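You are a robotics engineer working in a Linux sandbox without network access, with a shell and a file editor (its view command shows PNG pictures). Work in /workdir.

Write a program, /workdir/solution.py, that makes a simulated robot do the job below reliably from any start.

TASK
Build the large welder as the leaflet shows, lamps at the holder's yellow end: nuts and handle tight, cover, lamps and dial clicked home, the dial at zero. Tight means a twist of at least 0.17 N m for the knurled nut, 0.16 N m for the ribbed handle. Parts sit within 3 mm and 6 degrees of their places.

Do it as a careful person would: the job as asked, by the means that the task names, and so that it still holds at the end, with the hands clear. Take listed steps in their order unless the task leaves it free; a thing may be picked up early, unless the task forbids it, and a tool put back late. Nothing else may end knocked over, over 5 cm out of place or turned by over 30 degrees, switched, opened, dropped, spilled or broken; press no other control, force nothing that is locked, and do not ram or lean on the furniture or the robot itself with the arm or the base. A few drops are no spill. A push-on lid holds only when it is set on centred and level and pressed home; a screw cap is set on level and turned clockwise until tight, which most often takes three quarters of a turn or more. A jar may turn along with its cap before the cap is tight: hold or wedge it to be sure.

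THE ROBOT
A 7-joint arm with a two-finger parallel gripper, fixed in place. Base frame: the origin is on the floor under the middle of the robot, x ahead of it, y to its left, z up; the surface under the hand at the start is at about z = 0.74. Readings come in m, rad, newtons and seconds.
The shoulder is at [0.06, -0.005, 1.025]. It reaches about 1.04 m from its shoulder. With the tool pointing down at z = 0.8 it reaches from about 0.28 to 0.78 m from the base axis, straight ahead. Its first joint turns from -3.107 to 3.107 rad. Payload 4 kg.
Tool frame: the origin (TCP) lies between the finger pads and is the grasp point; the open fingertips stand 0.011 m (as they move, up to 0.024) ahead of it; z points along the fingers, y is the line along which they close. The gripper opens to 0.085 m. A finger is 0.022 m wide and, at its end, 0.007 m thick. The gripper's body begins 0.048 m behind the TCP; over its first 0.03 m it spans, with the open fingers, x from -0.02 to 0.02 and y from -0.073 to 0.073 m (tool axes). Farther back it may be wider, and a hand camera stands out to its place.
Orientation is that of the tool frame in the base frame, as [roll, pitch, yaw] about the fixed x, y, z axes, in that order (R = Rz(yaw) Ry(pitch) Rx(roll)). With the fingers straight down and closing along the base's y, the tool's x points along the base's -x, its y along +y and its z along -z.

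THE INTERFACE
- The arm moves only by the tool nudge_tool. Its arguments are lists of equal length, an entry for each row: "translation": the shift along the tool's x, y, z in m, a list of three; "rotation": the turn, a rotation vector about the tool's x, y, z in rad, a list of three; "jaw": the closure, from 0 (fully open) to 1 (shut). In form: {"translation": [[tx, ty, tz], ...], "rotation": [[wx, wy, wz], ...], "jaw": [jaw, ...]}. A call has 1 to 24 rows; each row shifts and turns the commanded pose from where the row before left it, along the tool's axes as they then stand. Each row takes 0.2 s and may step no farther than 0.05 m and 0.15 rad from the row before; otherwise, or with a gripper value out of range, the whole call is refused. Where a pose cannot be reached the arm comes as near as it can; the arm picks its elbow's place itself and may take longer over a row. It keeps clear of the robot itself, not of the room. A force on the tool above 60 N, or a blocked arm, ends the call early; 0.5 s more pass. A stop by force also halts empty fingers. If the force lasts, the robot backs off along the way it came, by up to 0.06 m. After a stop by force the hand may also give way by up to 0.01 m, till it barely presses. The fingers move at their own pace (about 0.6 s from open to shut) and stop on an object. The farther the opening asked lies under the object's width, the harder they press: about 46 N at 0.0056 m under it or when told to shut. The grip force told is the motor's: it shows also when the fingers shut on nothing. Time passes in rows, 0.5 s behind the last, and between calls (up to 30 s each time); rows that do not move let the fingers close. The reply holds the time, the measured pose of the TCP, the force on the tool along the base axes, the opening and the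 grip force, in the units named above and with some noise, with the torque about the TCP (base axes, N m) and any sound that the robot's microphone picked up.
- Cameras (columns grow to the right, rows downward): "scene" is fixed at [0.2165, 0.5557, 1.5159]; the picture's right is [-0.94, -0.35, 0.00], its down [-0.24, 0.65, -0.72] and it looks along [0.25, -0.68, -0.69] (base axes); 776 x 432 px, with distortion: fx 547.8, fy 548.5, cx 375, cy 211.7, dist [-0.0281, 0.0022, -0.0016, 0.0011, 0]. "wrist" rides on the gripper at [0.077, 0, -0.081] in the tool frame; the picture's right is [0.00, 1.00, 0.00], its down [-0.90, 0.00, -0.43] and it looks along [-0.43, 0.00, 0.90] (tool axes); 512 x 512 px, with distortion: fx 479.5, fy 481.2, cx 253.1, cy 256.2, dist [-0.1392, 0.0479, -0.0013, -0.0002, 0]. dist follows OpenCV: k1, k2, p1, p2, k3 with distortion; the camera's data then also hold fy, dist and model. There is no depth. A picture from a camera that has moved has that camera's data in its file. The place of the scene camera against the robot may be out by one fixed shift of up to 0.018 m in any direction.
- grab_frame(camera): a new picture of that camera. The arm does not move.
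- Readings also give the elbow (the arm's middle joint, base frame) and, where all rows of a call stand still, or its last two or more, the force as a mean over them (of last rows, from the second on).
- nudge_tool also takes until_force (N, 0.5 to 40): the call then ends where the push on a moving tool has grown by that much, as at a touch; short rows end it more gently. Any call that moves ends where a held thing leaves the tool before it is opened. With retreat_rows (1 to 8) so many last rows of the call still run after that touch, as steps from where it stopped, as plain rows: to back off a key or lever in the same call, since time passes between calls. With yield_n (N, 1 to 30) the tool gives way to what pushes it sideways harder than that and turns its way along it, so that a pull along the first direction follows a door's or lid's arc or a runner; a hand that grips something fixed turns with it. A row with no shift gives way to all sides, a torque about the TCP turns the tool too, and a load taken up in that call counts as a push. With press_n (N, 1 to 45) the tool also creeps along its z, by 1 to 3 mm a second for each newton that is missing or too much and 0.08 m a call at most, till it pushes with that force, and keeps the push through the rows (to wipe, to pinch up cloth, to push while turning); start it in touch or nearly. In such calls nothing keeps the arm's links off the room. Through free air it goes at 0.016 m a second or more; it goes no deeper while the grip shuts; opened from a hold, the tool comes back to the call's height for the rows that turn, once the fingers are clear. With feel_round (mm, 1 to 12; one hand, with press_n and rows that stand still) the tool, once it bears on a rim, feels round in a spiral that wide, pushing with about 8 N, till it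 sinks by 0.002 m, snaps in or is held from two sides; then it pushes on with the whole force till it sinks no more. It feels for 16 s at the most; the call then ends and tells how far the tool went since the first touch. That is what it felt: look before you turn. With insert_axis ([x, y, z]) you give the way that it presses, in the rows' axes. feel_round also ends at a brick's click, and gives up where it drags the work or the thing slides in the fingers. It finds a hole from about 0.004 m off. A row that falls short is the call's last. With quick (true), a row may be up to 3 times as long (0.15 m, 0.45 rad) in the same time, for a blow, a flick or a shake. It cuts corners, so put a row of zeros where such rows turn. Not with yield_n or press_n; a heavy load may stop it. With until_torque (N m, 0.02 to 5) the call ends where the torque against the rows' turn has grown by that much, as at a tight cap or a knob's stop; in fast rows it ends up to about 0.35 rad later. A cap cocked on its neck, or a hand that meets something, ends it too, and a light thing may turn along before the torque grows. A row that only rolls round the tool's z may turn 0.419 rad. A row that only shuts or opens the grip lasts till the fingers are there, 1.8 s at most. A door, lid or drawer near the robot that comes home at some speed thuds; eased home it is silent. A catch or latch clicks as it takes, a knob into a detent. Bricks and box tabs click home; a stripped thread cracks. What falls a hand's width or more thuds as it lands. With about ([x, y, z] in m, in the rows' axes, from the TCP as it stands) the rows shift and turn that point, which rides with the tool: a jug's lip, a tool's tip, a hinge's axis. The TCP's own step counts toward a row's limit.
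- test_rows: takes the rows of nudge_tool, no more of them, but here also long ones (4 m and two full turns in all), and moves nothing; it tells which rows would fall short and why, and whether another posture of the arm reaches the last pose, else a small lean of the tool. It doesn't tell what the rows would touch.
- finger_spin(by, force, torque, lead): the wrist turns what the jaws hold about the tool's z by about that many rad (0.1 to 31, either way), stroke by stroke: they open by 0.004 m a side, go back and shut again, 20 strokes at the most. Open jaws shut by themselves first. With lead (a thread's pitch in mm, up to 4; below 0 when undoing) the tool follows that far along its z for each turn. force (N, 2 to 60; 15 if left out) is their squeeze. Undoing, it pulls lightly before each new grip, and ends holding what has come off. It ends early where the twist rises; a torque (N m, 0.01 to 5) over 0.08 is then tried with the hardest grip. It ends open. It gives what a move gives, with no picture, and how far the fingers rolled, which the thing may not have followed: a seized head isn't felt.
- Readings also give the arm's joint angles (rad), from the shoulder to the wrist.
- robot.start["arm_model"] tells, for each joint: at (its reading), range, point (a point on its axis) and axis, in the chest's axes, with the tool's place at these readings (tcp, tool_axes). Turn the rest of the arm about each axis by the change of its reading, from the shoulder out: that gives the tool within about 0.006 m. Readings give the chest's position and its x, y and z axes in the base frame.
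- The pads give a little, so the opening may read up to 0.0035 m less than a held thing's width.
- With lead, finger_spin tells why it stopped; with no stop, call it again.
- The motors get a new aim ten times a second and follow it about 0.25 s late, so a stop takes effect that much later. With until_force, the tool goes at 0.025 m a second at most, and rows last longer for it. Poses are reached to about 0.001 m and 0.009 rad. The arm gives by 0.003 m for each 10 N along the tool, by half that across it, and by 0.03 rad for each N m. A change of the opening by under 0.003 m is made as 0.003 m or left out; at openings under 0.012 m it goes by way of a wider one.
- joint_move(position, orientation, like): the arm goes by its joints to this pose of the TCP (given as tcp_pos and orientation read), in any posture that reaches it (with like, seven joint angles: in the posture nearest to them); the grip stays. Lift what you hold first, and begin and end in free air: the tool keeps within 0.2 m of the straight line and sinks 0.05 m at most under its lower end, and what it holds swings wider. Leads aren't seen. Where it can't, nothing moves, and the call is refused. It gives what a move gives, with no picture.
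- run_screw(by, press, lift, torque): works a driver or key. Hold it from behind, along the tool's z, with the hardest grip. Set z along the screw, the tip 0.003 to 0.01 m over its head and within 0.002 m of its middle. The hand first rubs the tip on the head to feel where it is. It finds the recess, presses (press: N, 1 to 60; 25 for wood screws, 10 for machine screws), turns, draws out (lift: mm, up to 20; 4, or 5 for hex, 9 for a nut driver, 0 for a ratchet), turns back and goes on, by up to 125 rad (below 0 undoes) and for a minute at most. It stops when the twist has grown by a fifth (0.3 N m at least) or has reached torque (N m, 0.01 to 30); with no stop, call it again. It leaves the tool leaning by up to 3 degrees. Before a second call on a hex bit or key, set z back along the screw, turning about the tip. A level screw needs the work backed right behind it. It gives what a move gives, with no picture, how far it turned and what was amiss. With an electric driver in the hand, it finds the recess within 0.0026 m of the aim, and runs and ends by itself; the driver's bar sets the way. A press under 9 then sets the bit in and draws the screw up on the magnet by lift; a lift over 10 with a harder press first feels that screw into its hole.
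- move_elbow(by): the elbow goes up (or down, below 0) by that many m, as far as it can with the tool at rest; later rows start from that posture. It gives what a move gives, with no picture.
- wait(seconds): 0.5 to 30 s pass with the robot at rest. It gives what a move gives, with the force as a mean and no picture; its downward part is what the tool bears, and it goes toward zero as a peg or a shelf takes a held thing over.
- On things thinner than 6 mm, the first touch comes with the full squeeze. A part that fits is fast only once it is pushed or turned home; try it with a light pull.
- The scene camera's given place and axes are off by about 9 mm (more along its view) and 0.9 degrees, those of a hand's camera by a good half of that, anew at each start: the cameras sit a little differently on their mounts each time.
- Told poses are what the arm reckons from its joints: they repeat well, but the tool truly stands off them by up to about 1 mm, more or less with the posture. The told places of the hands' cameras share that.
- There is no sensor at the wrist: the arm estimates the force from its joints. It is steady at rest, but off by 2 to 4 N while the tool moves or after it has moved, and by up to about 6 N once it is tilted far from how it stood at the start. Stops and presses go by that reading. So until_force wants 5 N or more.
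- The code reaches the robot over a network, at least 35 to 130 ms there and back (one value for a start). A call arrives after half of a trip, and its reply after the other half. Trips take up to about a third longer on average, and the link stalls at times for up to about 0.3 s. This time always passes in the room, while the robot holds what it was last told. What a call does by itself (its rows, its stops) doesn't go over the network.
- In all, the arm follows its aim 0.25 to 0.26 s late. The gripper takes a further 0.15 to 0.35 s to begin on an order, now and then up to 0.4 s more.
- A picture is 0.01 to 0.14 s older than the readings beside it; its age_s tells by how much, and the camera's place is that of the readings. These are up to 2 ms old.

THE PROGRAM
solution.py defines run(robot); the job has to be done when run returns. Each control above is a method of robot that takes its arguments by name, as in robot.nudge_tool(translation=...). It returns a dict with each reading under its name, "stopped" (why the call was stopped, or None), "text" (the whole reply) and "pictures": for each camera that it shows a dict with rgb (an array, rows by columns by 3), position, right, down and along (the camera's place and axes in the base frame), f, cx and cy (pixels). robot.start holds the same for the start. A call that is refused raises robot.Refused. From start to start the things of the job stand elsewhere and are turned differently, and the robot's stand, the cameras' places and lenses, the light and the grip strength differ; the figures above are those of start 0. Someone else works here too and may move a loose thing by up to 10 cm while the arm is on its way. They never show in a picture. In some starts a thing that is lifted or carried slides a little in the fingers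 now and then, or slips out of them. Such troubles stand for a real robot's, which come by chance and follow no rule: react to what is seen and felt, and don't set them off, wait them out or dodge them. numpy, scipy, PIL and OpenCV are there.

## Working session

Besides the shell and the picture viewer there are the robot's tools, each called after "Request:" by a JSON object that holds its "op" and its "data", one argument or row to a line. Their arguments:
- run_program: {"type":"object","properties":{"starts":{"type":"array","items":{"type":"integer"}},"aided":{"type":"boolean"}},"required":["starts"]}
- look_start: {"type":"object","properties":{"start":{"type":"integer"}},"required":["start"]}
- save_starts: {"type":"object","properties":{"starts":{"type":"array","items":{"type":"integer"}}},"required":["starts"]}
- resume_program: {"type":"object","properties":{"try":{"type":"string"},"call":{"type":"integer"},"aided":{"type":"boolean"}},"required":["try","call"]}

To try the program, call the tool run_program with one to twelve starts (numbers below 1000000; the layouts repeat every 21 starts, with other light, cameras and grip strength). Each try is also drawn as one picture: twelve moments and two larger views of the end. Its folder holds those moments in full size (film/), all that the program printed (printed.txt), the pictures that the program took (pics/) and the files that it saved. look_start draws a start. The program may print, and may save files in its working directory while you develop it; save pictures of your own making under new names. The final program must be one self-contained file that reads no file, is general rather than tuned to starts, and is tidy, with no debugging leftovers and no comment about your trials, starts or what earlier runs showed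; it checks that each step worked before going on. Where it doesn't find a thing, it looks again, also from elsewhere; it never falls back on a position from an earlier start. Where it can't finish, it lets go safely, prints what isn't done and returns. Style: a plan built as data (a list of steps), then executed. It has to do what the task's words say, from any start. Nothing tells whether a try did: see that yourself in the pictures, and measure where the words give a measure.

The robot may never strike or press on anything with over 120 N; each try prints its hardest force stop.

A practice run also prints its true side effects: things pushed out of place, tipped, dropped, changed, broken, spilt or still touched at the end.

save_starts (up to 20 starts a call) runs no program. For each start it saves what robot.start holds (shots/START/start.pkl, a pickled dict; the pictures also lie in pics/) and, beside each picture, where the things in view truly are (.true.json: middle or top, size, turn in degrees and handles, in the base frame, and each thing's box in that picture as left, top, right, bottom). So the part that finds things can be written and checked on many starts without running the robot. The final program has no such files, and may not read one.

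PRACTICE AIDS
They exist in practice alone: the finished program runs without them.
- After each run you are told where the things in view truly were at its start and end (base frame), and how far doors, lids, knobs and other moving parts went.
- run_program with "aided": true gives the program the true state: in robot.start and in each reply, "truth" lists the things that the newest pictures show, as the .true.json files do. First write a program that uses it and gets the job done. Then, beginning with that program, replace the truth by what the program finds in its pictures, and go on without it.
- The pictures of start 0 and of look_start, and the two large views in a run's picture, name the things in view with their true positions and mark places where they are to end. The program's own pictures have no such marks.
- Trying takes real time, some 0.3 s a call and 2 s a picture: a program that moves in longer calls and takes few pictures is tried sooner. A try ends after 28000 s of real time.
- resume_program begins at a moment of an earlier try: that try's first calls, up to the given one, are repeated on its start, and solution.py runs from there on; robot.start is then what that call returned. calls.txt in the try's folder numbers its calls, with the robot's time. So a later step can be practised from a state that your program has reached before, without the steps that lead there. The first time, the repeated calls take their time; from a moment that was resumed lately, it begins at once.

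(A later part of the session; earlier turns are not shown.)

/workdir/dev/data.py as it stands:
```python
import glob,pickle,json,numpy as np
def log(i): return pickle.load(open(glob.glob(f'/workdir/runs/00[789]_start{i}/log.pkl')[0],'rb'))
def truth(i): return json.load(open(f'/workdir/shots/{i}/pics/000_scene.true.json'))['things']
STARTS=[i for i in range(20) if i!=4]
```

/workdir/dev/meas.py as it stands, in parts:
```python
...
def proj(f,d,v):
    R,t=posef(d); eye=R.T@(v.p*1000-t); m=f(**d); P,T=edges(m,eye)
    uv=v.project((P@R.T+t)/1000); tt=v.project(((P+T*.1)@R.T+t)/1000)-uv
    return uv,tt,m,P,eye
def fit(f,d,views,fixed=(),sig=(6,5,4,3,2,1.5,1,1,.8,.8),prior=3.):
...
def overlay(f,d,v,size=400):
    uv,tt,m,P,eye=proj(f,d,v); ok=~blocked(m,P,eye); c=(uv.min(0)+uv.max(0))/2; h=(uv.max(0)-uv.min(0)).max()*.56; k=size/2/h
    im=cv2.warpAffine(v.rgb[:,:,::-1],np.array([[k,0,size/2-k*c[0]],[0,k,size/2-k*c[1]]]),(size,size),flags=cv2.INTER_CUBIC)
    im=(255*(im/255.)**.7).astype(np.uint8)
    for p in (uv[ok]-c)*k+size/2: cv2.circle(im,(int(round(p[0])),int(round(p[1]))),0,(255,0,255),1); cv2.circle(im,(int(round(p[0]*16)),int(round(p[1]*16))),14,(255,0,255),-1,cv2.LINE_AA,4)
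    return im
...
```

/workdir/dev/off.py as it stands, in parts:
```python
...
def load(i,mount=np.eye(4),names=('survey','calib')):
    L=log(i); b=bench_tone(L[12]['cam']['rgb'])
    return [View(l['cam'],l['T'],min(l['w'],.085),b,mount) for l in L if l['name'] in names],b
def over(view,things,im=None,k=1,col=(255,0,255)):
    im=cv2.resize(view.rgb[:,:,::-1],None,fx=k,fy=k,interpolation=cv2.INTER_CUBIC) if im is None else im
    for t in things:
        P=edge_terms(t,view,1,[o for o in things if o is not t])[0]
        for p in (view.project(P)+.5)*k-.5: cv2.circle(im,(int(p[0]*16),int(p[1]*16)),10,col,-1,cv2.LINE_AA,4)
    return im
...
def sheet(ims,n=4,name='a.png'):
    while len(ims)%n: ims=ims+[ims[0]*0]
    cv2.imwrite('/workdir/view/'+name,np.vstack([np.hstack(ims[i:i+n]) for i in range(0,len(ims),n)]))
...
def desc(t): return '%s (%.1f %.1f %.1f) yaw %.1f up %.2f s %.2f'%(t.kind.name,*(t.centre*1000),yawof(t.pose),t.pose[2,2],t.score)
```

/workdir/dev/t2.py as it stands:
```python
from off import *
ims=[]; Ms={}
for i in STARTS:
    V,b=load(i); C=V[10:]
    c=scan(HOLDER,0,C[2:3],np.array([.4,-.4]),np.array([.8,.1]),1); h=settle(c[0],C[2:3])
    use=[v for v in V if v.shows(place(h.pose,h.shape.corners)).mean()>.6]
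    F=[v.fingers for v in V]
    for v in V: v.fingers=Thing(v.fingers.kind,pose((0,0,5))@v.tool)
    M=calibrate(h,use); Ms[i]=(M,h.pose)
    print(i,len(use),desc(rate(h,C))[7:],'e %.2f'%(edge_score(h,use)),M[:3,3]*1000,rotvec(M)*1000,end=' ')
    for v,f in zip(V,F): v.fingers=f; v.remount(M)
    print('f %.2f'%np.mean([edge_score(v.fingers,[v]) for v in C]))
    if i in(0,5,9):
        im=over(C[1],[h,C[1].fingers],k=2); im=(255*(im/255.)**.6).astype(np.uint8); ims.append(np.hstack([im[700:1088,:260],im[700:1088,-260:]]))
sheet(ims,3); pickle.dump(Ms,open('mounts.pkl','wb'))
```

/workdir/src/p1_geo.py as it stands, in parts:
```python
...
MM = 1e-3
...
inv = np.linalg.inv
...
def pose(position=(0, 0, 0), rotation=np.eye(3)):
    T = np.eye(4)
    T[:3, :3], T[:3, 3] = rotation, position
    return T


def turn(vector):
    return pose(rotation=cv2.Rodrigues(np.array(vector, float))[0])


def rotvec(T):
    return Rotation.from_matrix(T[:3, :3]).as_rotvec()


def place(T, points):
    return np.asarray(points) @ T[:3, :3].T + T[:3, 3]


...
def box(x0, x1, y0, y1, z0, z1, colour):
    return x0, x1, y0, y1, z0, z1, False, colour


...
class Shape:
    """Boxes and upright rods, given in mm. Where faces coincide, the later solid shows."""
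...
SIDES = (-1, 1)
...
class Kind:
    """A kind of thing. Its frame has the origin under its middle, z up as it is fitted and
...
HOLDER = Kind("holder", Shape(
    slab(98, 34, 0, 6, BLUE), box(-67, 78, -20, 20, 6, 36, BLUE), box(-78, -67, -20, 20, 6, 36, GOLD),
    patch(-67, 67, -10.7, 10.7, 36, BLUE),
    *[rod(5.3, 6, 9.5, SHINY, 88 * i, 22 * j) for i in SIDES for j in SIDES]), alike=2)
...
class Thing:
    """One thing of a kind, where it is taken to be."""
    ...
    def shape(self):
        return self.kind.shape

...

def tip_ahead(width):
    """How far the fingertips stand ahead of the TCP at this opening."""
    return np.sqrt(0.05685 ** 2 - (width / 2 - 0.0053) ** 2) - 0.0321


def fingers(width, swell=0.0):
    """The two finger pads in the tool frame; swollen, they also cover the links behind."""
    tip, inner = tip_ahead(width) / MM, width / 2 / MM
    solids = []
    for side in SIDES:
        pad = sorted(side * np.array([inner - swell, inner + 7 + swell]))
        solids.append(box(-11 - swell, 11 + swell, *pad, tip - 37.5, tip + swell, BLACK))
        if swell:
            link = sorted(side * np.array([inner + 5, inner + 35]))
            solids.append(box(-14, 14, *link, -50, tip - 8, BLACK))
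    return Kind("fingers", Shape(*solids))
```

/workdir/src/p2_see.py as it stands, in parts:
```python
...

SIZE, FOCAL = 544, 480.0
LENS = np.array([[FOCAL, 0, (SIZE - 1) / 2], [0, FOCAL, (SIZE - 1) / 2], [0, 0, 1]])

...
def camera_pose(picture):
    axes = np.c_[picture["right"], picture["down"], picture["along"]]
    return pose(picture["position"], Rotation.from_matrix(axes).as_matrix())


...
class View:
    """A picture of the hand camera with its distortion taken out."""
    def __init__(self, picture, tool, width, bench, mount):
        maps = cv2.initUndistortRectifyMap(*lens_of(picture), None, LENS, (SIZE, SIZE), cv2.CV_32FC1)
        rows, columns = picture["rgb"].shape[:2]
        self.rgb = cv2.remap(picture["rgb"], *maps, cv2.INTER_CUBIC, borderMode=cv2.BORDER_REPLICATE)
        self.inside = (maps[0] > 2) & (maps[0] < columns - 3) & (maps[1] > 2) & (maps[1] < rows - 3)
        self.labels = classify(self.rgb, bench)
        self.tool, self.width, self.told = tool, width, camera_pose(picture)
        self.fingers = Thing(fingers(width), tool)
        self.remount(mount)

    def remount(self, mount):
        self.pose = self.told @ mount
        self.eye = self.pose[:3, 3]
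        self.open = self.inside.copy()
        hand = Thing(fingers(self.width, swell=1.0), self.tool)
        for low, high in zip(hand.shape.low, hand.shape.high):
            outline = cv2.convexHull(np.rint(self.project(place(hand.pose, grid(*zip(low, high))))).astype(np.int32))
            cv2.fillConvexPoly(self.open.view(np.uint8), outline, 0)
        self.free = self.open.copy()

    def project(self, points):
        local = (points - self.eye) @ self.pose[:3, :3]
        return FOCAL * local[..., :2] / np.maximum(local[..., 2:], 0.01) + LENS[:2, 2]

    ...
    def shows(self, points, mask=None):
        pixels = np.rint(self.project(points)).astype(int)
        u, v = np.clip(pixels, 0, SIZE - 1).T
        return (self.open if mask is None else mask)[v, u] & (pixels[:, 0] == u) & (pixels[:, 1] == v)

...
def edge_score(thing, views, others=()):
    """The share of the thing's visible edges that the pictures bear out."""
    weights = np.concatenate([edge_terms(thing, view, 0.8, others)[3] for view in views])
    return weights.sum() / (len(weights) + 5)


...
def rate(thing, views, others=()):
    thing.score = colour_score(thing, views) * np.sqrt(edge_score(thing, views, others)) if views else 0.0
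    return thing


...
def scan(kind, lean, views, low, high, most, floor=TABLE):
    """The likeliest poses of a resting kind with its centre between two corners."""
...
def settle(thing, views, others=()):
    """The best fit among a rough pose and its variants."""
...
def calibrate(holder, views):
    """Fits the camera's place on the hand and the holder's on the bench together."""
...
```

View /workdir/view/a.png

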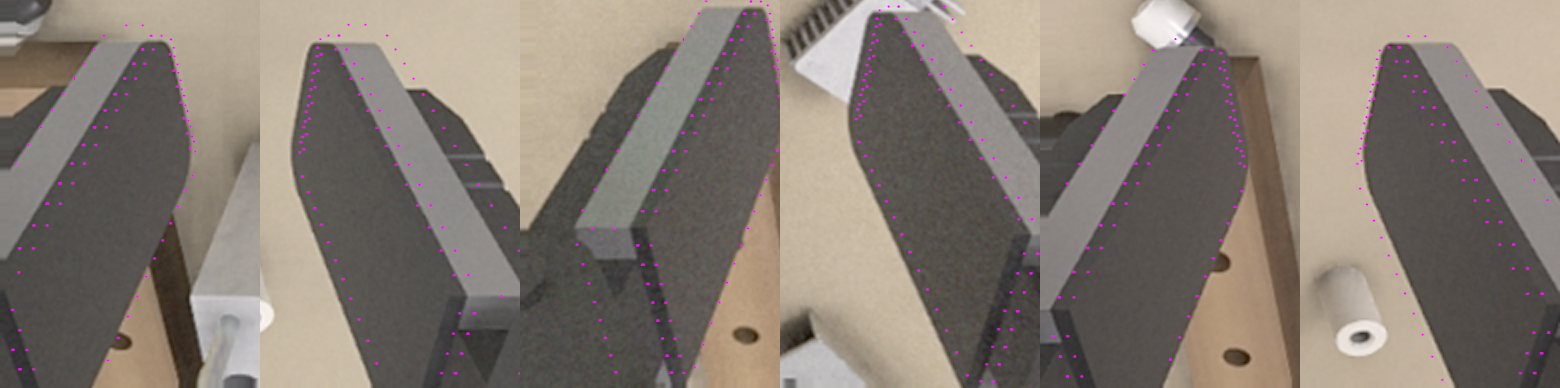

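```bash
cd /workdir/dev; cat > t4.py <<'EOF'
from off import *
Ms=pickle.load(open('mounts.pkl','rb'))
def rect(v,P):
    uv=np.float32(v.project(place(v.tool,P*MM))); return np.float32(cv2.remap(v.rgb,uv[...,0],uv[...,1],cv2.INTER_CUBIC))
ys=np.arange(37,55,.1); zs=np.arange(-31,15,.1); xs=np.arange(-15,15,.1)
A=[];B=[]
for i in STARTS:
    V,b=load(i,Ms[i][0],('calib',)); a=[];bb=[]
    for sd in (-1,1):
        Yy,Zz=np.meshgrid(ys,zs); a.append(np.median([rect(v,np.dstack([0*Yy+11,sd*Yy,Zz])) for v in V],0))
        Xx,Zz=np.meshgrid(xs,zs); bb.append(np.median([rect(v,np.dstack([Xx,0*Xx+sd*42.5,Zz])) for v in V],0))
    A.append(a);B.append(bb)
    out=[]
    for sd in (0,1):
        g=np.log(a[sd].mean(2)+10); d=np.gradient(cv2.GaussianBlur(g,(0,0),2),axis=1)
        pr=d[(zs>-20)&(zs<-5)].mean(0); e2=ys[np.argmax(np.where(ys<47,pr,-9))]; e1=ys[np.argmin(np.where(ys>46,pr,9))]
        top=np.gradient(cv2.GaussianBlur(g,(0,0),2),axis=0)[:,(ys>e2+1)&(ys<e2+4)].mean(1); t=zs[np.argmax(np.where(zs>5,top,-9))]; base=zs[np.argmax(np.where(zs<-22,top,-9))]
        g=cv2.GaussianBlur(np.log(bb[sd].mean(2)+10),(0,0),2)
        far=xs[np.argmin(np.where(xs<-7,np.gradient(g,axis=1)[(zs>-15)&(zs<5)].mean(0),9))]; tip=zs[np.argmax(np.where(zs>6,np.gradient(g,axis=0)[:,abs(xs)<6].mean(1),-9))]
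        out+=[e2,e1,t,base,far,tip]
    out=np.array(out); print(i,out[:6],out[6:],(out[:6]+out[6:])/2)
im=np.hstack([A[k][s] for k in (0,16) for s in (0,1)]+[B[16][s] for s in (0,1)])[::-1,:,::-1]
cv2.imwrite('../view/a.png',(255*(im/255.)**.6).astype(np.uint8))
EOF
python3 t4.py
```

```text
0 [ 43.7  49.    8.6 -22.1 -11.7  12.7] [ 45.   50.2   8.6 -25.4  -8.4  10.2] [ 44.35  49.6    8.6  -23.75 -10.05  11.45]
1 [ 44.6  47.    9.5 -31.   -9.4  11.8] [ 45.5  46.    9.1 -31.   -9.6  12.6] [ 45.05  46.5    9.3  -31.    -9.5   12.2 ]
2 [ 43.7  48.9   9.1 -22.4 -11.4  12.9] [ 44.9  50.5   9.6 -24.9  -8.6   9.5] [ 44.3   49.7    9.35 -23.65 -10.    11.2 ]
3 [ 45.2  50.5   7.6 -26.7  -7.5   8. ] [ 43.1  48.9   7.1 -22.1 -12.5  12.4] [ 44.15  49.7    7.35 -24.4  -10.    10.2 ]
5 [ 43.6  49.1   8.8 -25.3 -10.7  11.8] [ 44.7  50.    9.4 -22.8  -9.6  11.2] [ 44.15  49.55   9.1  -24.05 -10.15  11.5 ]
6 [ 37.6  46.4   6.9 -22.1  -9.4  11.7] [ 43.9  49.1   9.7 -25.2 -10.   11.3] [ 40.75  47.75   8.3  -23.65  -9.7   11.5 ]
7 [ 43.7  48.9   9.5 -25.5 -11.4  12.6] [ 44.   49.1   8.3 -31.  -10.4   9.9] [ 43.85  49.     8.9  -28.25 -10.9   11.25]
8 [ 43.6  49.2   8.8 -22.1 -11.5  11.6] [ 43.9  49.2   9.5 -24.7 -11.4  13.1] [ 43.75  49.2    9.15 -23.4  -11.45  12.35]
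9 [ 43.2  48.9   7.2 -24.5 -12.2  12.1] [ 43.9  49.    8.3 -22.2 -10.6   9.8] [ 43.55  48.95   7.75 -23.35 -11.4   10.95]
10 [ 44.9  46.4   7.9 -31.   -9.2  10.5] [ 43.2  48.9   8.5 -31.  -13.8  11.4] [ 44.05  47.65   8.2  -31.   -11.5   10.95]
11 [ 44.1  49.9   9.5 -31.  -11.   13.2] [ 45.1  50.2  11.3 -31.   -8.6  11.2] [ 44.6   50.05  10.4  -31.    -9.8   12.2 ]
12 [ 44.   49.5   9.8 -31.  -10.7  11.7] [ 43.8  49.    9.7 -31.  -11.6  12. ] [ 43.9   49.25   9.75 -31.   -11.15  11.85]
13 [ 44.   49.8   8.8 -22.1 -10.3  11.6] [ 46.9  46.    5.  -31.  -10.1  11.7] [ 45.45  47.9    6.9  -26.55 -10.2   11.65]
14 [ 43.2  49.2  10.9 -22.1 -11.8  12.6] [ 45.   50.6   7.1 -24.   -7.9  11.7] [ 44.1   49.9    9.   -23.05  -9.85  12.15]
15 [ 43.9  49.    8.9 -25.6 -11.3  12.9] [ 44.9  50.2   8.7 -22.1  -9.1  10. ] [ 44.4   49.6    8.8  -23.85 -10.2   11.45]
16 [ 44.9  50.    9.2 -25.8  -8.3   8.9] [ 43.9  49.1   9.2 -26.3 -11.2  13.9] [ 44.4   49.55   9.2  -26.05  -9.75  11.4 ]
17 [ 43.9  49.2   9.8 -25.6 -11.4  13.4] [ 43.8  49.7   7.6 -22.1  -9.5  11.4] [ 43.85  49.45   8.7  -23.85 -10.45  12.4 ]
18 [ 43.5  49.2   8.2 -22.1 -11.8  13.6] [ 45.9  50.8   8.8 -22.1  -7.4  10. ] [ 44.7  50.    8.5 -22.1  -9.6  11.8]
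19 [ 43.4  48.7   8.2 -31.  -12.1  14. ] [ 43.4  48.9   9.  -25.4 -10.7  10.5] [ 43.4   48.8    8.6  -28.2  -11.4   12.25]
```

View /workdir/view/a.png

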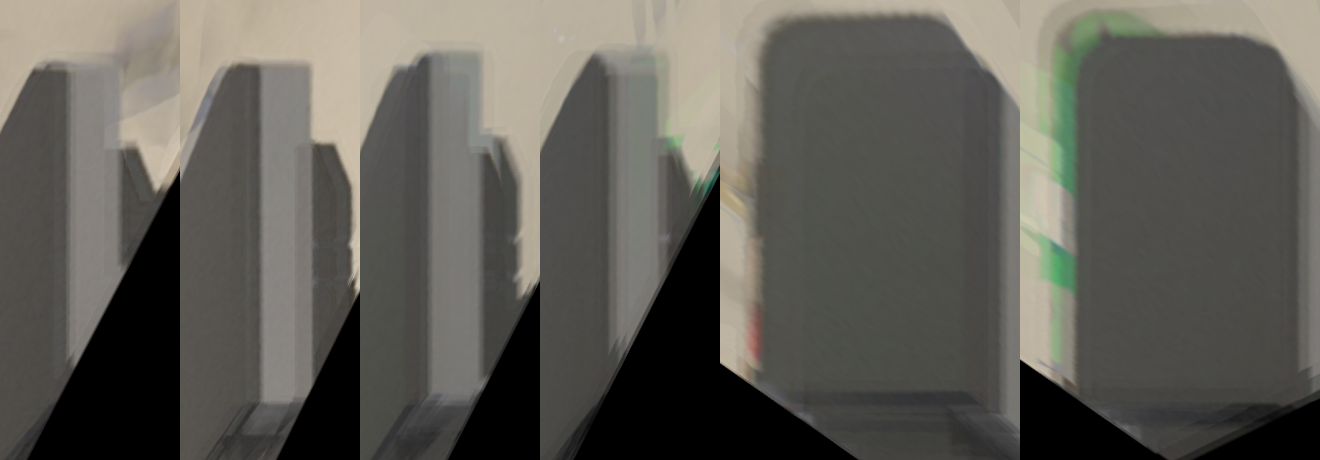

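```bash
cd /workdir/dev; cat > t5.py <<'EOF'
from off import *
for i in (0,5,18):
    s=pickle.load(open(f'../shots/{i}/start.pkl','rb'))
    T0=pose(s['tcp_pos'],Rotation.from_euler('xyz',s['orientation']).as_matrix()); N=inv(T0)@camera_pose(s['pictures']['wrist'])
    print(N[:3,3]*1000,rotvec(N)*1000,s['tcp_pos'],s['orientation'],s['pictures']['wrist']['position'],s['pictures']['wrist']['right'])
    for l in log(i)[8:]:
        d=inv(l['T'])@camera_pose(l['cam'])@inv(N); print('  ',l['name'],d[:3,3]*1000,rotvec(d)*1000,l['cam']['age_s'],l['w'])
EOF
python3 t5.py; grep -n "grab\|nudge" ../runs/007_start0/calls.txt | cut -c1-150| tail -8
```

```text
[ 75.8   -0.19 -79.9 ] [-346.85 -349.46 1542.93] [0.4318, -0.1576, 1.0765] [-3.142, 0.0, 3.14] [ 0.36 -0.16  1.16] [ 0.  1. -0.]
   survey [ 1.34  0.68 -0.35] [-3.06 -3.18 -0.82] 0.015 0.0852
   survey [ 1.22  0.34 -0.26] [-3.87 -1.7  -0.86] 0.029 0.0852
   calib [ 0.68 -0.62 -0.36] [-1.85  0.52  1.29] 0.015 0.0852
   calib [ 1.19 -0.66 -0.51] [-3.54 -0.88  1.14] 0.023 0.0852
   calib [ 1.53  0.32 -0.69] [-2.89 -2.92  0.18] 0.037 0.0852
   calib [ 2.09  0.31 -0.72] [-2.15 -2.5   0.19] 0.026 0.0852
   calib [ 1.16  1.16 -0.85] [-0.81 -1.82 -0.36] 0.039 0.0852
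   calib [ 0.83  0.97 -0.35] [ 0.26 -0.11 -0.11] 0.014 0.0852
[ 76.1    0.92 -80.6 ] [-348.08 -349.27 1542.72] [0.4361, 0.1448, 1.0267] [3.141, 0.0, -3.142] [0.36 0.15 1.11] [ 0.  1. -0.]
   survey [ 1.22 -1.39  0.19] [-1.68  1.02  0.22] 0.038 0.0852
   survey [ 1.42 -1.64 -0.45] [-2.64  0.75  0.55] 0.028 0.0852
   calib [ 0.09 -1.29  0.71] [ 1.14 -1.69  1.42] 0.028 0.0852
   calib [ 0.37 -1.91  0.25] [-0.01 -0.44  1.46] 0.028 0.0852
   calib [ 1.08 -1.16  0.52] [-0.45 -0.1  -0.06] 0.039 0.0852
   calib [ 1.67 -1.17 -0.03] [-0.51  0.22  2.07] 0.025 0.0852
   calib [ 1.3  -0.42  0.19] [-0.52 -1.54  1.6 ] 0.036 0.0852
   calib [0.95 0.06 0.36] [-0.05 -0.26  1.19] 0.026 0.0852
[ 77.    -1.09 -80.2 ] [-349.46 -349.41 1542.44] [0.4649, 0.2816, 1.0238] [3.14, 0.0, 3.14] [0.39 0.28 1.1 ] [0. 1. 0.]
   survey [-0.52  1.93 -0.32] [-2.68 -0.11 -0.  ] 0.032 0.0852
   survey [-0.72  1.57 -0.37] [-0.68  0.92 -0.06] 0.041 0.0852
   calib [ 0.98  0.41 -0.05] [1.57 1.82 1.28] 0.043 0.0852
   calib [0.75 1.38 0.04] [0.14 0.29 1.48] 0.036 0.0852
   calib [-0.69  2.26 -0.23] [ 0.39  0.78 -0.39] 0.034 0.0852
   calib [-0.42  2.04  0.03] [-1.04  1.01  0.45] 0.014 0.0852
   calib [-0.94  0.8  -0.26] [-0.51 -0.57  1.03] 0.03 0.0852
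   calib [-0.51  0.36 -0.12] [0.76 0.74 2.02] 0.013 0.0852
28:28 39.5 s nudge_tool
29:29 39.6 s grab_frame
30:30 41.7 s nudge_tool
31:31 41.7 s grab_frame
32:32 45.1 s nudge_tool
33:33 45.1 s grab_frame
34:34 47.1 s nudge_tool
35:35 47.1 s grab_frame
```

```bash
cd /workdir/dev; cat > t5.py <<'EOF'
from off import *
# solve nominal camera-in-tool N and a per-start base-frame offset
rows=[];rhs=[];Rs=[]
for j,i in enumerate(STARTS):
    for l in log(i)[10:]:
        C=camera_pose(l['cam']); A=np.zeros((3,3+3*19)); A[:,:3]=l['T'][:3,:3]; A[:,3+3*j:6+3*j]=np.eye(3); rows.append(A); rhs.append(C[:3,3]-l['T'][:3,3]); Rs.append(rotvec(inv(l['T'])@C))
x=np.linalg.lstsq(np.vstack(rows),np.concatenate(rhs),rcond=None)[0]
print(x[:3]*1000,np.mean(Rs,0)*1000,np.std(Rs,0)*1000,'resid',np.std(np.vstack(rows)@x-np.concatenate(rhs))*1000)
N=pose(x[:3])@turn(np.mean(Rs,0))
for j,i in enumerate(STARTS):
    s=pickle.load(open(f'../shots/{i}/start.pkl','rb'))
    T0=pose(s['tcp_pos'],Rotation.from_euler('xyz',s['orientation']).as_matrix()); C=camera_pose(s['pictures']['wrist'])@inv(N)
    print(i,x[3+3*j:6+3*j]*1000,'start',(C[:3,3]-T0[:3,3])*1000,rotvec(C@inv(T0))*1000, np.array(s['chest position'])*1000-[0,0,1025])
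for r in ('005','006'):
  for l in pickle.load(open(f'../runs/{r}_start0/log.pkl','rb'))[:22:2]:
    if l['cam']['rgb'].shape[0]!=512: continue
    C=camera_pose(l['cam'])@inv(N); T0=l['T']; print(r,T0[:3,3],(C[:3,3]-T0[:3,3])*1000,rotvec(C@inv(T0))*1000)
print(l['cam']['position'].tolist(),l['cam']['right'].tolist())
EOF
python3 t5.py
```

```text
[ 76.9    0.01 -81.33] [-348.82 -348.82 1542.45] [1.14 1.1  1.32] resid 0.15847032470072514
0 [ 0.99  0.05 -0.89] start [ 1.03 -0.38 -1.5 ] [-1.53  0.88 -0.72] [ 0.2 -0.1 -0.2]
1 [ 1.09  0.04 -1.05] start [ 0.82  0.09 -1.11] [ 0.11  1.01 -1.32] [ 0.  -0.1 -0.2]
2 [-0.2   0.79 -0.81] start [-0.12  0.65 -1.05] [-0.61  0.3   0.25] [ 0.1 -0.  -0.2]
3 [ 0.73  0.21 -0.96] start [ 0.77  0.25 -0.96] [-0.37  0.34  0.07] [-0.2 -0.1 -0.3]
5 [ 0.74  0.43 -1.07] start [ 0.79  0.82 -0.74] [-0.68  0.21 -0.4 ] [-0.2 -0.  -0.3]
6 [-0.75 -0.63 -1.  ] start [-0.52 -0.47 -0.95] [-0.39  0.3  -0.18] [ 0.1 -0.1 -0.3]
7 [-0.85 -0.08 -0.9 ] start [-0.88 -0.08 -0.92] [-1.67 -0.66 -0.31] [-0.   0.1 -0.3]
8 [ 0.77  0.81 -1.16] start [ 0.38  0.65 -0.95] [ 0.3  -1.   -2.08] [-0.   0.  -0.2]
9 [-0.95 -0.31 -0.95] start [-0.79 -0.18 -0.52] [-1.2  -0.11 -0.43] [-0.1  0.1 -0.3]
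10 [ 0.82 -0.39 -0.92] start [ 0.57 -0.16 -1.06] [0.43 0.43 1.67] [-0.1  0.1 -0.2]
11 [ 1.07 -0.32 -1.17] start [ 1.16 -0.42 -1.38] [ 0.07 -1.9   0.06] [-0.1  0.  -0.1]
12 [ 0.59  0.7  -0.97] start [ 0.82  0.76 -1.01] [ 1.64 -1.49 -1.16] [-0.2  0.1 -0.2]
13 [-0.4  -0.71 -0.9 ] start [-0.45 -0.71 -0.69] [ 0.51 -1.81 -0.51] [-0.   0.  -0.3]
14 [-0.12 -1.19 -1.2 ] start [-0.01 -1.5  -1.54] [-1.48  1.41  0.48] [ 0.2  0.1 -0.4]
15 [ 0.74 -0.41 -0.9 ] start [ 0.97 -0.39 -1.07] [ 0.45 -0.78 -0.25] [ 0.1  0.2 -0.3]
16 [-0.84  0.63 -1.68] start [-0.32  0.75 -1.56] [0.3  0.09 3.82] [ 0.  -0.2 -0.2]
17 [ 0.94 -0.68 -1.4 ] start [ 1.06 -0.8  -1.38] [ 0.02  1.31 -0.68] [ 0.   0.1 -0.5]
18 [-0.27 -0.89 -1.01] start [-0.03 -1.11 -1.07] [ 0.05 -0.78 -0.08] [ 0.  -0.2  0. ]
19 [-1.12 -0.09 -1.34] start [-0.96 -0.13 -1.29] [-0.26 -0.46  0.26] [-0.1 -0.  -0.2]Traceback (most recent call last):
  File "/workdir/dev/t5.py", line 17, in <module>
    C=camera_pose(l['cam'])@inv(N); T0=l['T']; print(r,T0[:3,3],(C[:3,3]-T0[:3,3])*1000,rotvec(C@inv(T0))*1000)
                                       ~^^^^^
KeyError: 'T'
```

```bash
cd /workdir/src; python3 - <<'EOF'
s=open('p2_see.py').read()
s=s.replace('''SIZE, FOCAL = 544, 480.0
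''','''CAMERA = pose((0.0769, 0, -0.0813)) @ turn(-0.4446 * Y) @ turn(PI / 2 * Z)  # in the tool frame
SIZE, FOCAL = 544, 480.0
''')
s=s.replace('''        self.tool, self.width, self.told = tool, width, camera_pose(picture)
''','''        self.tool, self.width, self.told = tool, width, tool @ CAMERA
''')
open('p2_see.py','w').write(s)
s=open('../dev/off.py').read()
s=s.replace('''    return [View(l['cam'],l['T'],min(l['w'],.085),b,mount) for l in L if l['name'] in names],b''','''    d=np.mean([(camera_pose(l['cam'])@inv(CAMERA)-l['T'])[:3,3] for l in L[10:]],0)
    return [View(l['cam'],pose(-d)@camera_pose(l['cam'])@inv(CAMERA),min(l['w'],.085),b,mount) for l in L if l['name'] in names],b''')
open('../dev/off.py','w').write(s)
EOF
cd ../dev; python3 -c "
from off import *
print(rotvec(CAMERA)*1000)"; python3 t2.py | cut -c1-130; python3 t4.py
```

```text
[-348.67 -348.67 1542.53]
0 8 (600.0 -89.8 757.9) yaw -90.0 up 1.00 s 0.83 e 0.81 [ 4.73 -1.86 -2.48] [ -1.97 -13.    -2.66] f 0.48
1 8 (549.8 -241.1 757.3) yaw -90.0 up 1.00 s 0.79 e 0.81 [-3.44  1.36 15.23] [-5.31  8.43 -9.11] f 0.60
2 8 (600.1 -139.3 757.7) yaw -90.0 up 1.00 s 0.80 e 0.79 [ 0.93 -4.77 -2.81] [ 7.6   1.13 -9.24] f 0.36
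3 8 (550.8 -189.5 757.9) yaw -89.9 up 1.00 s 0.77 e 0.78 [ -5.6   -4.03 -10.06] [ 5.81  0.95 -1.78] f 0.34
5 8 (550.0 -189.5 757.4) yaw -90.0 up 1.00 s 0.78 e 0.81 [-3.99  0.14 -9.21] [-6.72 -3.23 -7.72] f 0.57
6 8 (550.4 -139.7 757.3) yaw -89.9 up 1.00 s 0.80 e 0.79 [5.66 0.28 2.84] [0.17 3.04 6.04] f 0.43
7 8 (550.2 -239.7 757.3) yaw -90.0 up 1.00 s 0.78 e 0.80 [-5.05  0.84 -5.48] [  6.01 -12.25  -2.49] f 0.57
8 8 (550.1 -240.1 758.1) yaw -89.9 up 1.00 s 0.78 e 0.82 [ 2.83  1.08 -0.6 ] [ 6.81 -4.41 -2.52] f 0.57
9 8 (600.5 -139.7 758.2) yaw -89.9 up 1.00 s 0.78 e 0.82 [-0.08 -1.66 -0.61] [-3.47 -1.98  5.12] f 0.57
10 8 (549.0 -139.1 758.4) yaw -89.9 up 1.00 s 0.80 e 0.81 [ 0.85 -0.76  8.12] [-2.71  3.53  8.38] f 0.40
11 8 (550.3 -189.3 757.3) yaw -89.9 up 1.00 s 0.84 e 0.81 [ 0.63 -2.33  3.34] [10.54 -5.4  -3.25] f 0.57
12 7 (599.6 -240.3 757.0) yaw -90.1 up 1.00 s 0.77 e 0.81 [-0.07 -2.85  6.79] [2.29 7.5  4.2 ] f 0.56
13 8 (550.3 -89.9 757.5) yaw -90.1 up 1.00 s 0.75 e 0.78 [-3.03 -0.92  9.94] [-4.1  -3.22  0.35] f 0.51
14 8 (549.7 -139.7 757.2) yaw -90.0 up 1.00 s 0.83 e 0.78 [ 0.68  0.27 -0.37] [-2.44  6.36 -3.94] f 0.50
15 8 (549.0 -139.8 757.9) yaw -90.1 up 1.00 s 0.79 e 0.82 [-4.34  0.01 -6.49] [3.88 4.61 9.91] f 0.63
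16 8 (549.7 -240.6 758.6) yaw -90.0 up 1.00 s 0.78 e 0.80 [ -2.52   2.37 -13.37] [-4.4  4.7 -3.9] f 0.31
17 7 (600.3 -189.9 758.2) yaw -90.0 up 1.00 s 0.77 e 0.81 [-3.28  3.44 -3.22] [-0.64  0.44 -4.14] f 0.61
18 8 (600.6 -139.1 758.2) yaw -90.0 up 1.00 s 0.77 e 0.80 [ 1.43 -0.48  0.72] [ 2.06  0.13 -0.83] f 0.53
19 8 (599.8 -89.4 757.7) yaw -89.9 up 1.00 s 0.81 e 0.83 [ 4.73 -1.91 -5.57] [ 2.12 11.19  1.87] f 0.70
0 [ 43.2  48.3   7.3 -22.1 -12.3  12. ] [ 44.7  49.8   7.7 -26.4  -9.1   9.3] [ 43.95  49.05   7.5  -24.25 -10.7   10.65]
1 [ 44.1  47.    8.  -31.  -10.8  11.2] [ 45.5  46.    8.1 -31.  -10.4  11. ] [ 44.8   46.5    8.05 -31.   -10.6   11.1 ]
2 [ 43.4  48.6   7.8 -22.8 -11.9  12. ] [ 45.   50.2   8.  -26.1  -8.6   9.1] [ 44.2   49.4    7.9  -24.45 -10.25  10.55]
3 [ 44.9  50.1   6.5 -27.7  -8.3   7.2] [ 43.   48.2   6.4 -24.7 -12.5  11.3] [ 43.95  49.15   6.45 -26.2  -10.4    9.25]
5 [ 43.6  48.7   7.4 -26.6 -11.8  11.6] [ 44.7  49.8   7.8 -23.1  -9.4   9.6] [ 44.15  49.25   7.6  -24.85 -10.6   10.6 ]
6 [ 44.8  46.7   8.4 -31.   -9.3  10.1] [ 43.8  49.    8.4 -25.8 -11.   11.8] [ 44.3   47.85   8.4  -28.4  -10.15  10.95]
7 [ 43.8  49.    7.8 -26.2 -11.   11.4] [ 44.5  49.7   7.8 -31.   -9.7  10. ] [ 44.15  49.35   7.8  -28.6  -10.35  10.7 ]
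8 [ 43.9  49.    7.4 -22.1 -11.2  11. ] [ 44.6  49.7   7.8 -26.4  -9.7   9.9] [ 44.25  49.35   7.6  -24.25 -10.45  10.45]
9 [ 43.8  48.9   6.9 -24.3 -11.1  10.4] [ 44.3  49.4   7.1 -22.8 -10.3   9.7] [ 44.05  49.15   7.   -23.55 -10.7   10.05]
10 [ 44.9  46.3   6.8 -31.   -9.1   8.4] [ 43.1  48.1   6.3 -31.  -12.7  11.2] [ 44.    47.2    6.55 -31.   -10.9    9.8 ]
11 [ 44.   49.1   8.3 -22.1 -11.   11.7] [ 44.6  49.8   8.7 -22.1  -9.5  10.7] [ 44.3   49.45   8.5  -22.1  -10.25  11.2 ]
12 [ 44.3  49.4   8.3 -31.  -10.3  10.9] [ 44.4  49.5   8.4 -31.  -10.1  10.8] [ 44.35  49.45   8.35 -31.   -10.2   10.85]
13 [ 44.1  49.3   8.2 -22.1 -10.2  10.9] [ 44.2  46.    8.1 -31.  -10.2  10.7] [ 44.15  47.65   8.15 -26.55 -10.2   10.8 ]
14 [ 43.8  49.1   7.8 -22.1 -11.   11.1] [ 44.7  49.9   7.7 -26.1  -9.4   9.7] [ 44.25  49.5    7.75 -24.1  -10.2   10.4 ]
15 [ 43.9  49.    7.9 -26.4 -11.3  11.4] [ 44.7  49.8   7.7 -22.1  -9.7   9.7] [ 44.3   49.4    7.8  -24.25 -10.5   10.55]
16 [ 45.3  50.5   7.7 -26.5  -7.8   7.6] [ 43.3  48.5   7.2 -27.1 -12.3  11.9] [ 44.3   49.5    7.45 -26.8  -10.05   9.75]
17 [ 44.1  49.3   8.1 -26.1 -10.5  10.9] [ 44.2  49.3   7.8 -22.1 -10.4  10.8] [ 44.15  49.3    7.95 -24.1  -10.45  10.85]
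18 [ 43.7  48.9   7.8 -22.1 -11.6  11.8] [ 45.1  50.2   8.4 -22.1  -8.8   9.4] [ 44.4   49.55   8.1  -22.1  -10.2   10.6 ]
19 [ 44.1  49.1   7.3 -31.  -10.8  10.5] [ 44.2  49.2   7.7 -26.5 -10.5  10.5] [ 44.15  49.15   7.5  -28.75 -10.65  10.5 ]
```

View /workdir/view/a.png

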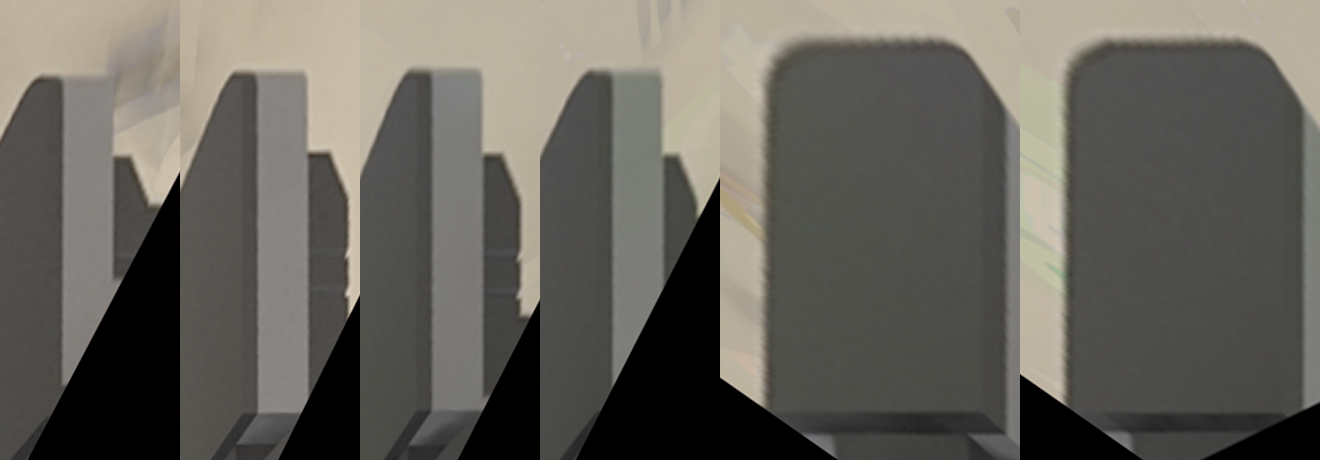

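```bash
cd /workdir/src; python3 - <<'EOF'
s=open('p1_geo.py').read()
i=s.index('def tip_ahead')
s=s[:i]+'''def tip_ahead(width):
    """How far the fingertips stand ahead of the TCP at this opening."""
    return np.sqrt(0.05685 ** 2 - (width / 2 - 0.0053) ** 2) - 0.0323


def jaws(width, *boxes):
    """Both fingers in the tool frame, from boxes whose y counts outward from the gripping
    face and whose z counts from the tip."""
    tip, inner = tip_ahead(width) / MM, width / 2 / MM
    return Kind("fingers", Shape(*[
        box(x0, x1, *sorted((side * (inner + y0), side * (inner + y1))), tip + z0, tip + z1, BLACK)
        for x0, x1, y0, y1, z0, z1 in boxes for side in SIDES]))


PADS = (-10.4, 11, 1.7, 6.85, -37, -2.9), (-10.4, 0, 0, 1.7, -37, -4.5), (-6, 6, 0, 1.7, -12, 0)
PADS_AND_LINKS = (-12, 12, -0.7, 8, -39, 0.7), (-9, 9, 7, 17, -40, -9), (-15, 15, 3, 60, -62, -36)
'''
open('p1_geo.py','w').write(s)
s=open('p2_see.py').read()
s=s.replace("Thing(fingers(width), tool)","Thing(jaws(width, *PADS), tool)").replace("Thing(fingers(self.width, swell=1.0), self.tool)","Thing(jaws(self.width, *PADS_AND_LINKS), self.tool)")
open('p2_see.py','w').write(s)
EOF
cd ../dev; cat > t2.py <<'EOF'
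from off import *
ims=[]; Ms={}; old=pickle.load(open('mounts.pkl','rb'))
for i in STARTS:
    V,b=load(i); C=V[10:]
    c=scan(HOLDER,0,C[2:3],np.array([.4,-.4]),np.array([.8,.1]),1); h=settle(c[0],C[2:3]); h0=h.pose
    use=[v for v in V if v.shows(place(h.pose,h.shape.corners)).mean()>.6]
    M6=calibrate(h,C); h.pose=h0
    M=calibrate(h,use); Ms[i]=(M,h.pose)
    tcp=lambda M:place(CAMERA@M@inv(CAMERA),[0,0,.015])*1000
    print(i,desc(rate(h,C))[7:],'e %.2f'%(edge_score(h,use)),'f %.2f'%np.mean([edge_score(v.fingers,[v]) for v in C]),tcp(M)-tcp(old[i][0]),rotvec(inv(old[i][0])@M)*1000,tcp(M6)-tcp(M),rotvec(inv(M)@M6)*1000)
    if i in(3,10,16):
        im=over(C[1],[h,C[1].fingers],k=2); im=(255*(im/255.)**.6).astype(np.uint8); ims.append(np.hstack([im[700:1088,:260],im[700:1088,-260:]]))
sheet(ims,3); pickle.dump(Ms,open('mounts2.pkl','wb'))
EOF
python3 t2.py
```

```text
0 (600.0 -90.0 757.8) yaw -90.0 up 1.00 s 0.83 e 0.81 f 0.61 [ 0.36 -0.65 -0.15] [-1.13  3.59  1.22] [ 0.03  0.02 -0.02] [-0.54  0.04  0.97]
1 (549.7 -241.1 757.5) yaw -90.0 up 1.00 s 0.79 e 0.81 f 0.51 [ 0.06 -0.09 -0.31] [0.08 0.37 0.36] [ 6.26  2.52 -5.16] [-24.6  -22.02  29.31]
2 (600.1 -139.4 757.8) yaw -90.0 up 1.00 s 0.80 e 0.79 f 0.58 [-0.02 -0.7  -0.06] [0.06 3.95 1.1 ] [ 0.02 -0.02 -0.01] [ 1.07  0.84 -0.72]
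3 (550.9 -189.3 757.2) yaw -89.9 up 1.00 s 0.78 e 0.78 f 0.53 [0.3  0.87 0.97] [-2.15 -4.63 -0.54] [-0.01  0.06 -0.02] [-2.03 -1.16  2.06]
5 (550.0 -189.5 757.4) yaw -90.0 up 1.00 s 0.77 e 0.81 f 0.72 [ 0.13 -0.52  0.07] [-0.55  2.82  1.09] [-0.95  1.14  0.57] [ 5.9  -9.73 12.52]
6 (550.3 -139.7 757.5) yaw -90.0 up 1.00 s 0.80 e 0.78 f 0.58 [-0.14  0.42 -0.35] [ 0.99 -2.46 -0.17] [-0.03  0.04  0.07] [ 0.83 -1.02  1.23]
7 (550.2 -239.7 757.4) yaw -90.0 up 1.00 s 0.78 e 0.80 f 0.70 [ 0.   -0.35 -0.08] [ 0.12  2.03 -0.19] [-0.03 -0.04  0.11] [-0.23  0.9  -1.63]
8 (550.1 -240.1 757.9) yaw -90.0 up 1.00 s 0.77 e 0.81 f 0.57 [-0.01 -0.28  0.19] [-0.19  1.57  1.08] [-0.    0.03  0.03] [ 0.71 -0.34  1.31]
9 (600.5 -139.7 757.8) yaw -90.0 up 1.00 s 0.77 e 0.82 f 0.59 [ 0.2  -0.18  0.54] [-1.41  1.05  0.67] [ 0.01  0.03 -0.02] [-0.08 -0.35  0.91]
10 (549.0 -139.0 757.9) yaw -89.9 up 1.00 s 0.81 e 0.80 f 0.53 [0.28 0.74 0.74] [-2.06 -4.6  -2.19] [ 2.83 -1.85 -2.91] [-17.69  12.08   6.39]
11 (550.3 -189.4 757.6) yaw -89.9 up 1.00 s 0.83 e 0.81 f 0.62 [-0.09 -0.29 -0.5 ] [0.99 1.59 1.04] [ 4.    1.76 -2.82] [-17.99 -11.34  -4.14]
12 (599.6 -240.3 757.3) yaw -90.1 up 1.00 s 0.77 e 0.81 f 0.54 [-0.17 -0.04 -0.29] [1.03 0.21 0.23] [ 1.35  0.12 -4.4 ] [ -7.31   4.89 -32.21]
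13 (550.3 -89.9 757.6) yaw -90.1 up 1.00 s 0.75 e 0.78 f 0.60 [-0.   -0.05 -0.19] [ 0.27  0.33 -0.36] [-0.1  -0.58 -1.78] [  4.16   8.63 -21.52]
14 (549.7 -139.7 757.1) yaw -90.0 up 1.00 s 0.83 e 0.78 f 0.66 [-0.08 -0.36  0.1 ] [0.16 2.   0.69] [-0.01  0.01  0.01] [-0.19  0.03  0.62]
15 (549.1 -139.8 757.8) yaw -90.1 up 1.00 s 0.78 e 0.82 f 0.70 [-0.07 -0.39  0.18] [ 0.14  2.28 -0.27] [ 0.09  0.12 -0.28] [ 1.14 -1.27  2.65]
16 (549.8 -240.5 758.2) yaw -89.9 up 1.00 s 0.77 e 0.79 f 0.56 [-0.14  0.94  0.59] [-0.25 -4.93 -2.37] [-0.1  -0.6   3.75] [ -0.9    7.06 -19.56]
17 (600.2 -189.9 758.2) yaw -90.0 up 1.00 s 0.82 e 0.81 f 0.59 [ 0.05 -0.04 -0.21] [ 0.12  0.43 -0.41] [ 0.02 -0.01 -0.01] [ 0.57 -0.31 -0.09]
18 (600.6 -139.2 758.2) yaw -90.0 up 1.00 s 0.76 e 0.80 f 0.69 [-0.24 -0.59  0.02] [0.89 3.28 1.37] [-0.01  0.25 -0.36] [ 1.98 -3.15  8.68]
19 (599.8 -89.4 757.6) yaw -89.9 up 1.00 s 0.81 e 0.83 f 0.72 [0.15 0.   0.12] [-0.71 -0.02  0.48] [-0.01  0.05  0.01] [ 0.6  -0.84  1.61]
```

View /workdir/view/a.png

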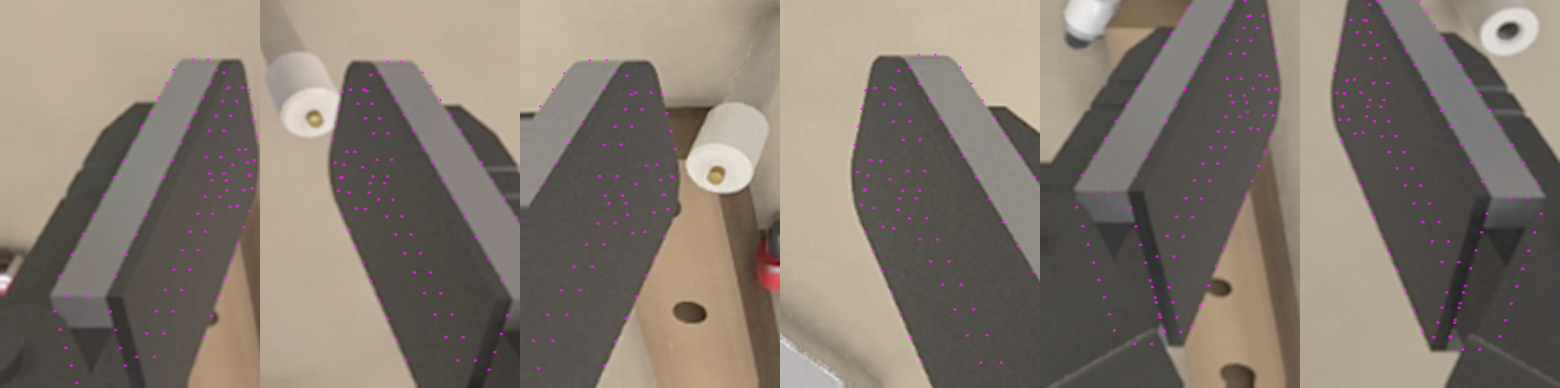

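```bash
cd /workdir/dev; cat > m3.py <<'EOF'
import meas, pickle, numpy as np
from meas import *
from data import *
Ms=pickle.load(open('mounts2.pkl','rb'))
def views(i):
    M=Ms[i][0]; D=np.r_[Ro.from_matrix(M[:3,:3]).as_rotvec(),M[:3,3]]; return [View(l['cam'],D) for l in log(i)]
V=views(0)
def hit(v,u,w,z):
    r=v.R@np.array([(u-v.c['cx'])/v.c['f'],(w-v.c['cy'])/v.c['fy'],1]); return (v.p+r*(z-v.p[2])/r[2])*1000
def rack(a,b,h,p,r0,r1,r2,r3,r4,o,**k): return [('box',-a,a,-b,b,0,h)]+[('ring',o+p*(j-2),0,h,r) for j,r in enumerate((r0,r1,r2,r3,r4))]
d=fit(rack,dict(x=730,y=108,yaw=-90,z=739,a=113,b=18,h=24,p=47,o=0,r0=7,r1=7,r2=5,r3=5.5,r4=5.5),[V[i] for i in (5,6,7,10,11,13,14,15)],fixed=['z'],sig=(10,8,6,5,4,3,2,1.5,1,1,.8),prior=6)
ims=[overlay(rack,d,V[i],380) for i in (6,7)]
def leaf(w,h,**k): return [('rect',0,0,-w,w,0),('seg',(0,-w,0),(0,-w,h)),('seg',(0,w,0),(0,w,h)),('seg',(0,-w,h),(0,w,h))][1:]+[('seg',(0,-w,0),(0,w,0))]
e=fit(leaf,dict(x=809,y=-145,yaw=0,pitch=25,z=741,w=210,h=300),[V[i] for i in (5,6,7,8,9,10,11,14,15)],fixed=[],sig=(16,14,12,10,8,6,5,4,3,2,1.5,1,1,.8),prior=15)
for i in (6,8):
    uv=proj(leaf,e,V[i])[0]; im=V[i].rgb[:,:,::-1].copy()
    for p in uv: cv2.circle(im,(int(p[0]),int(p[1])),2,(255,0,255),-1)
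    ims.append(cv2.resize(im,(380,380)))
sheet(ims,'a.png',4)
EOF
python3 m3.py
```

```text
rack x=726.94 y=109.52 yaw=-90.27 a=114.98 b=19.00 h=23.67 p=47.56 o=0.77 r0=4.52 r1=5.14 r2=1.44 r3=1.56 r4=1.12
leaf x=814.18 y=-152.53 yaw=-0.61 pitch=29.84 z=744.06? w=200.74 h=300.00?
```

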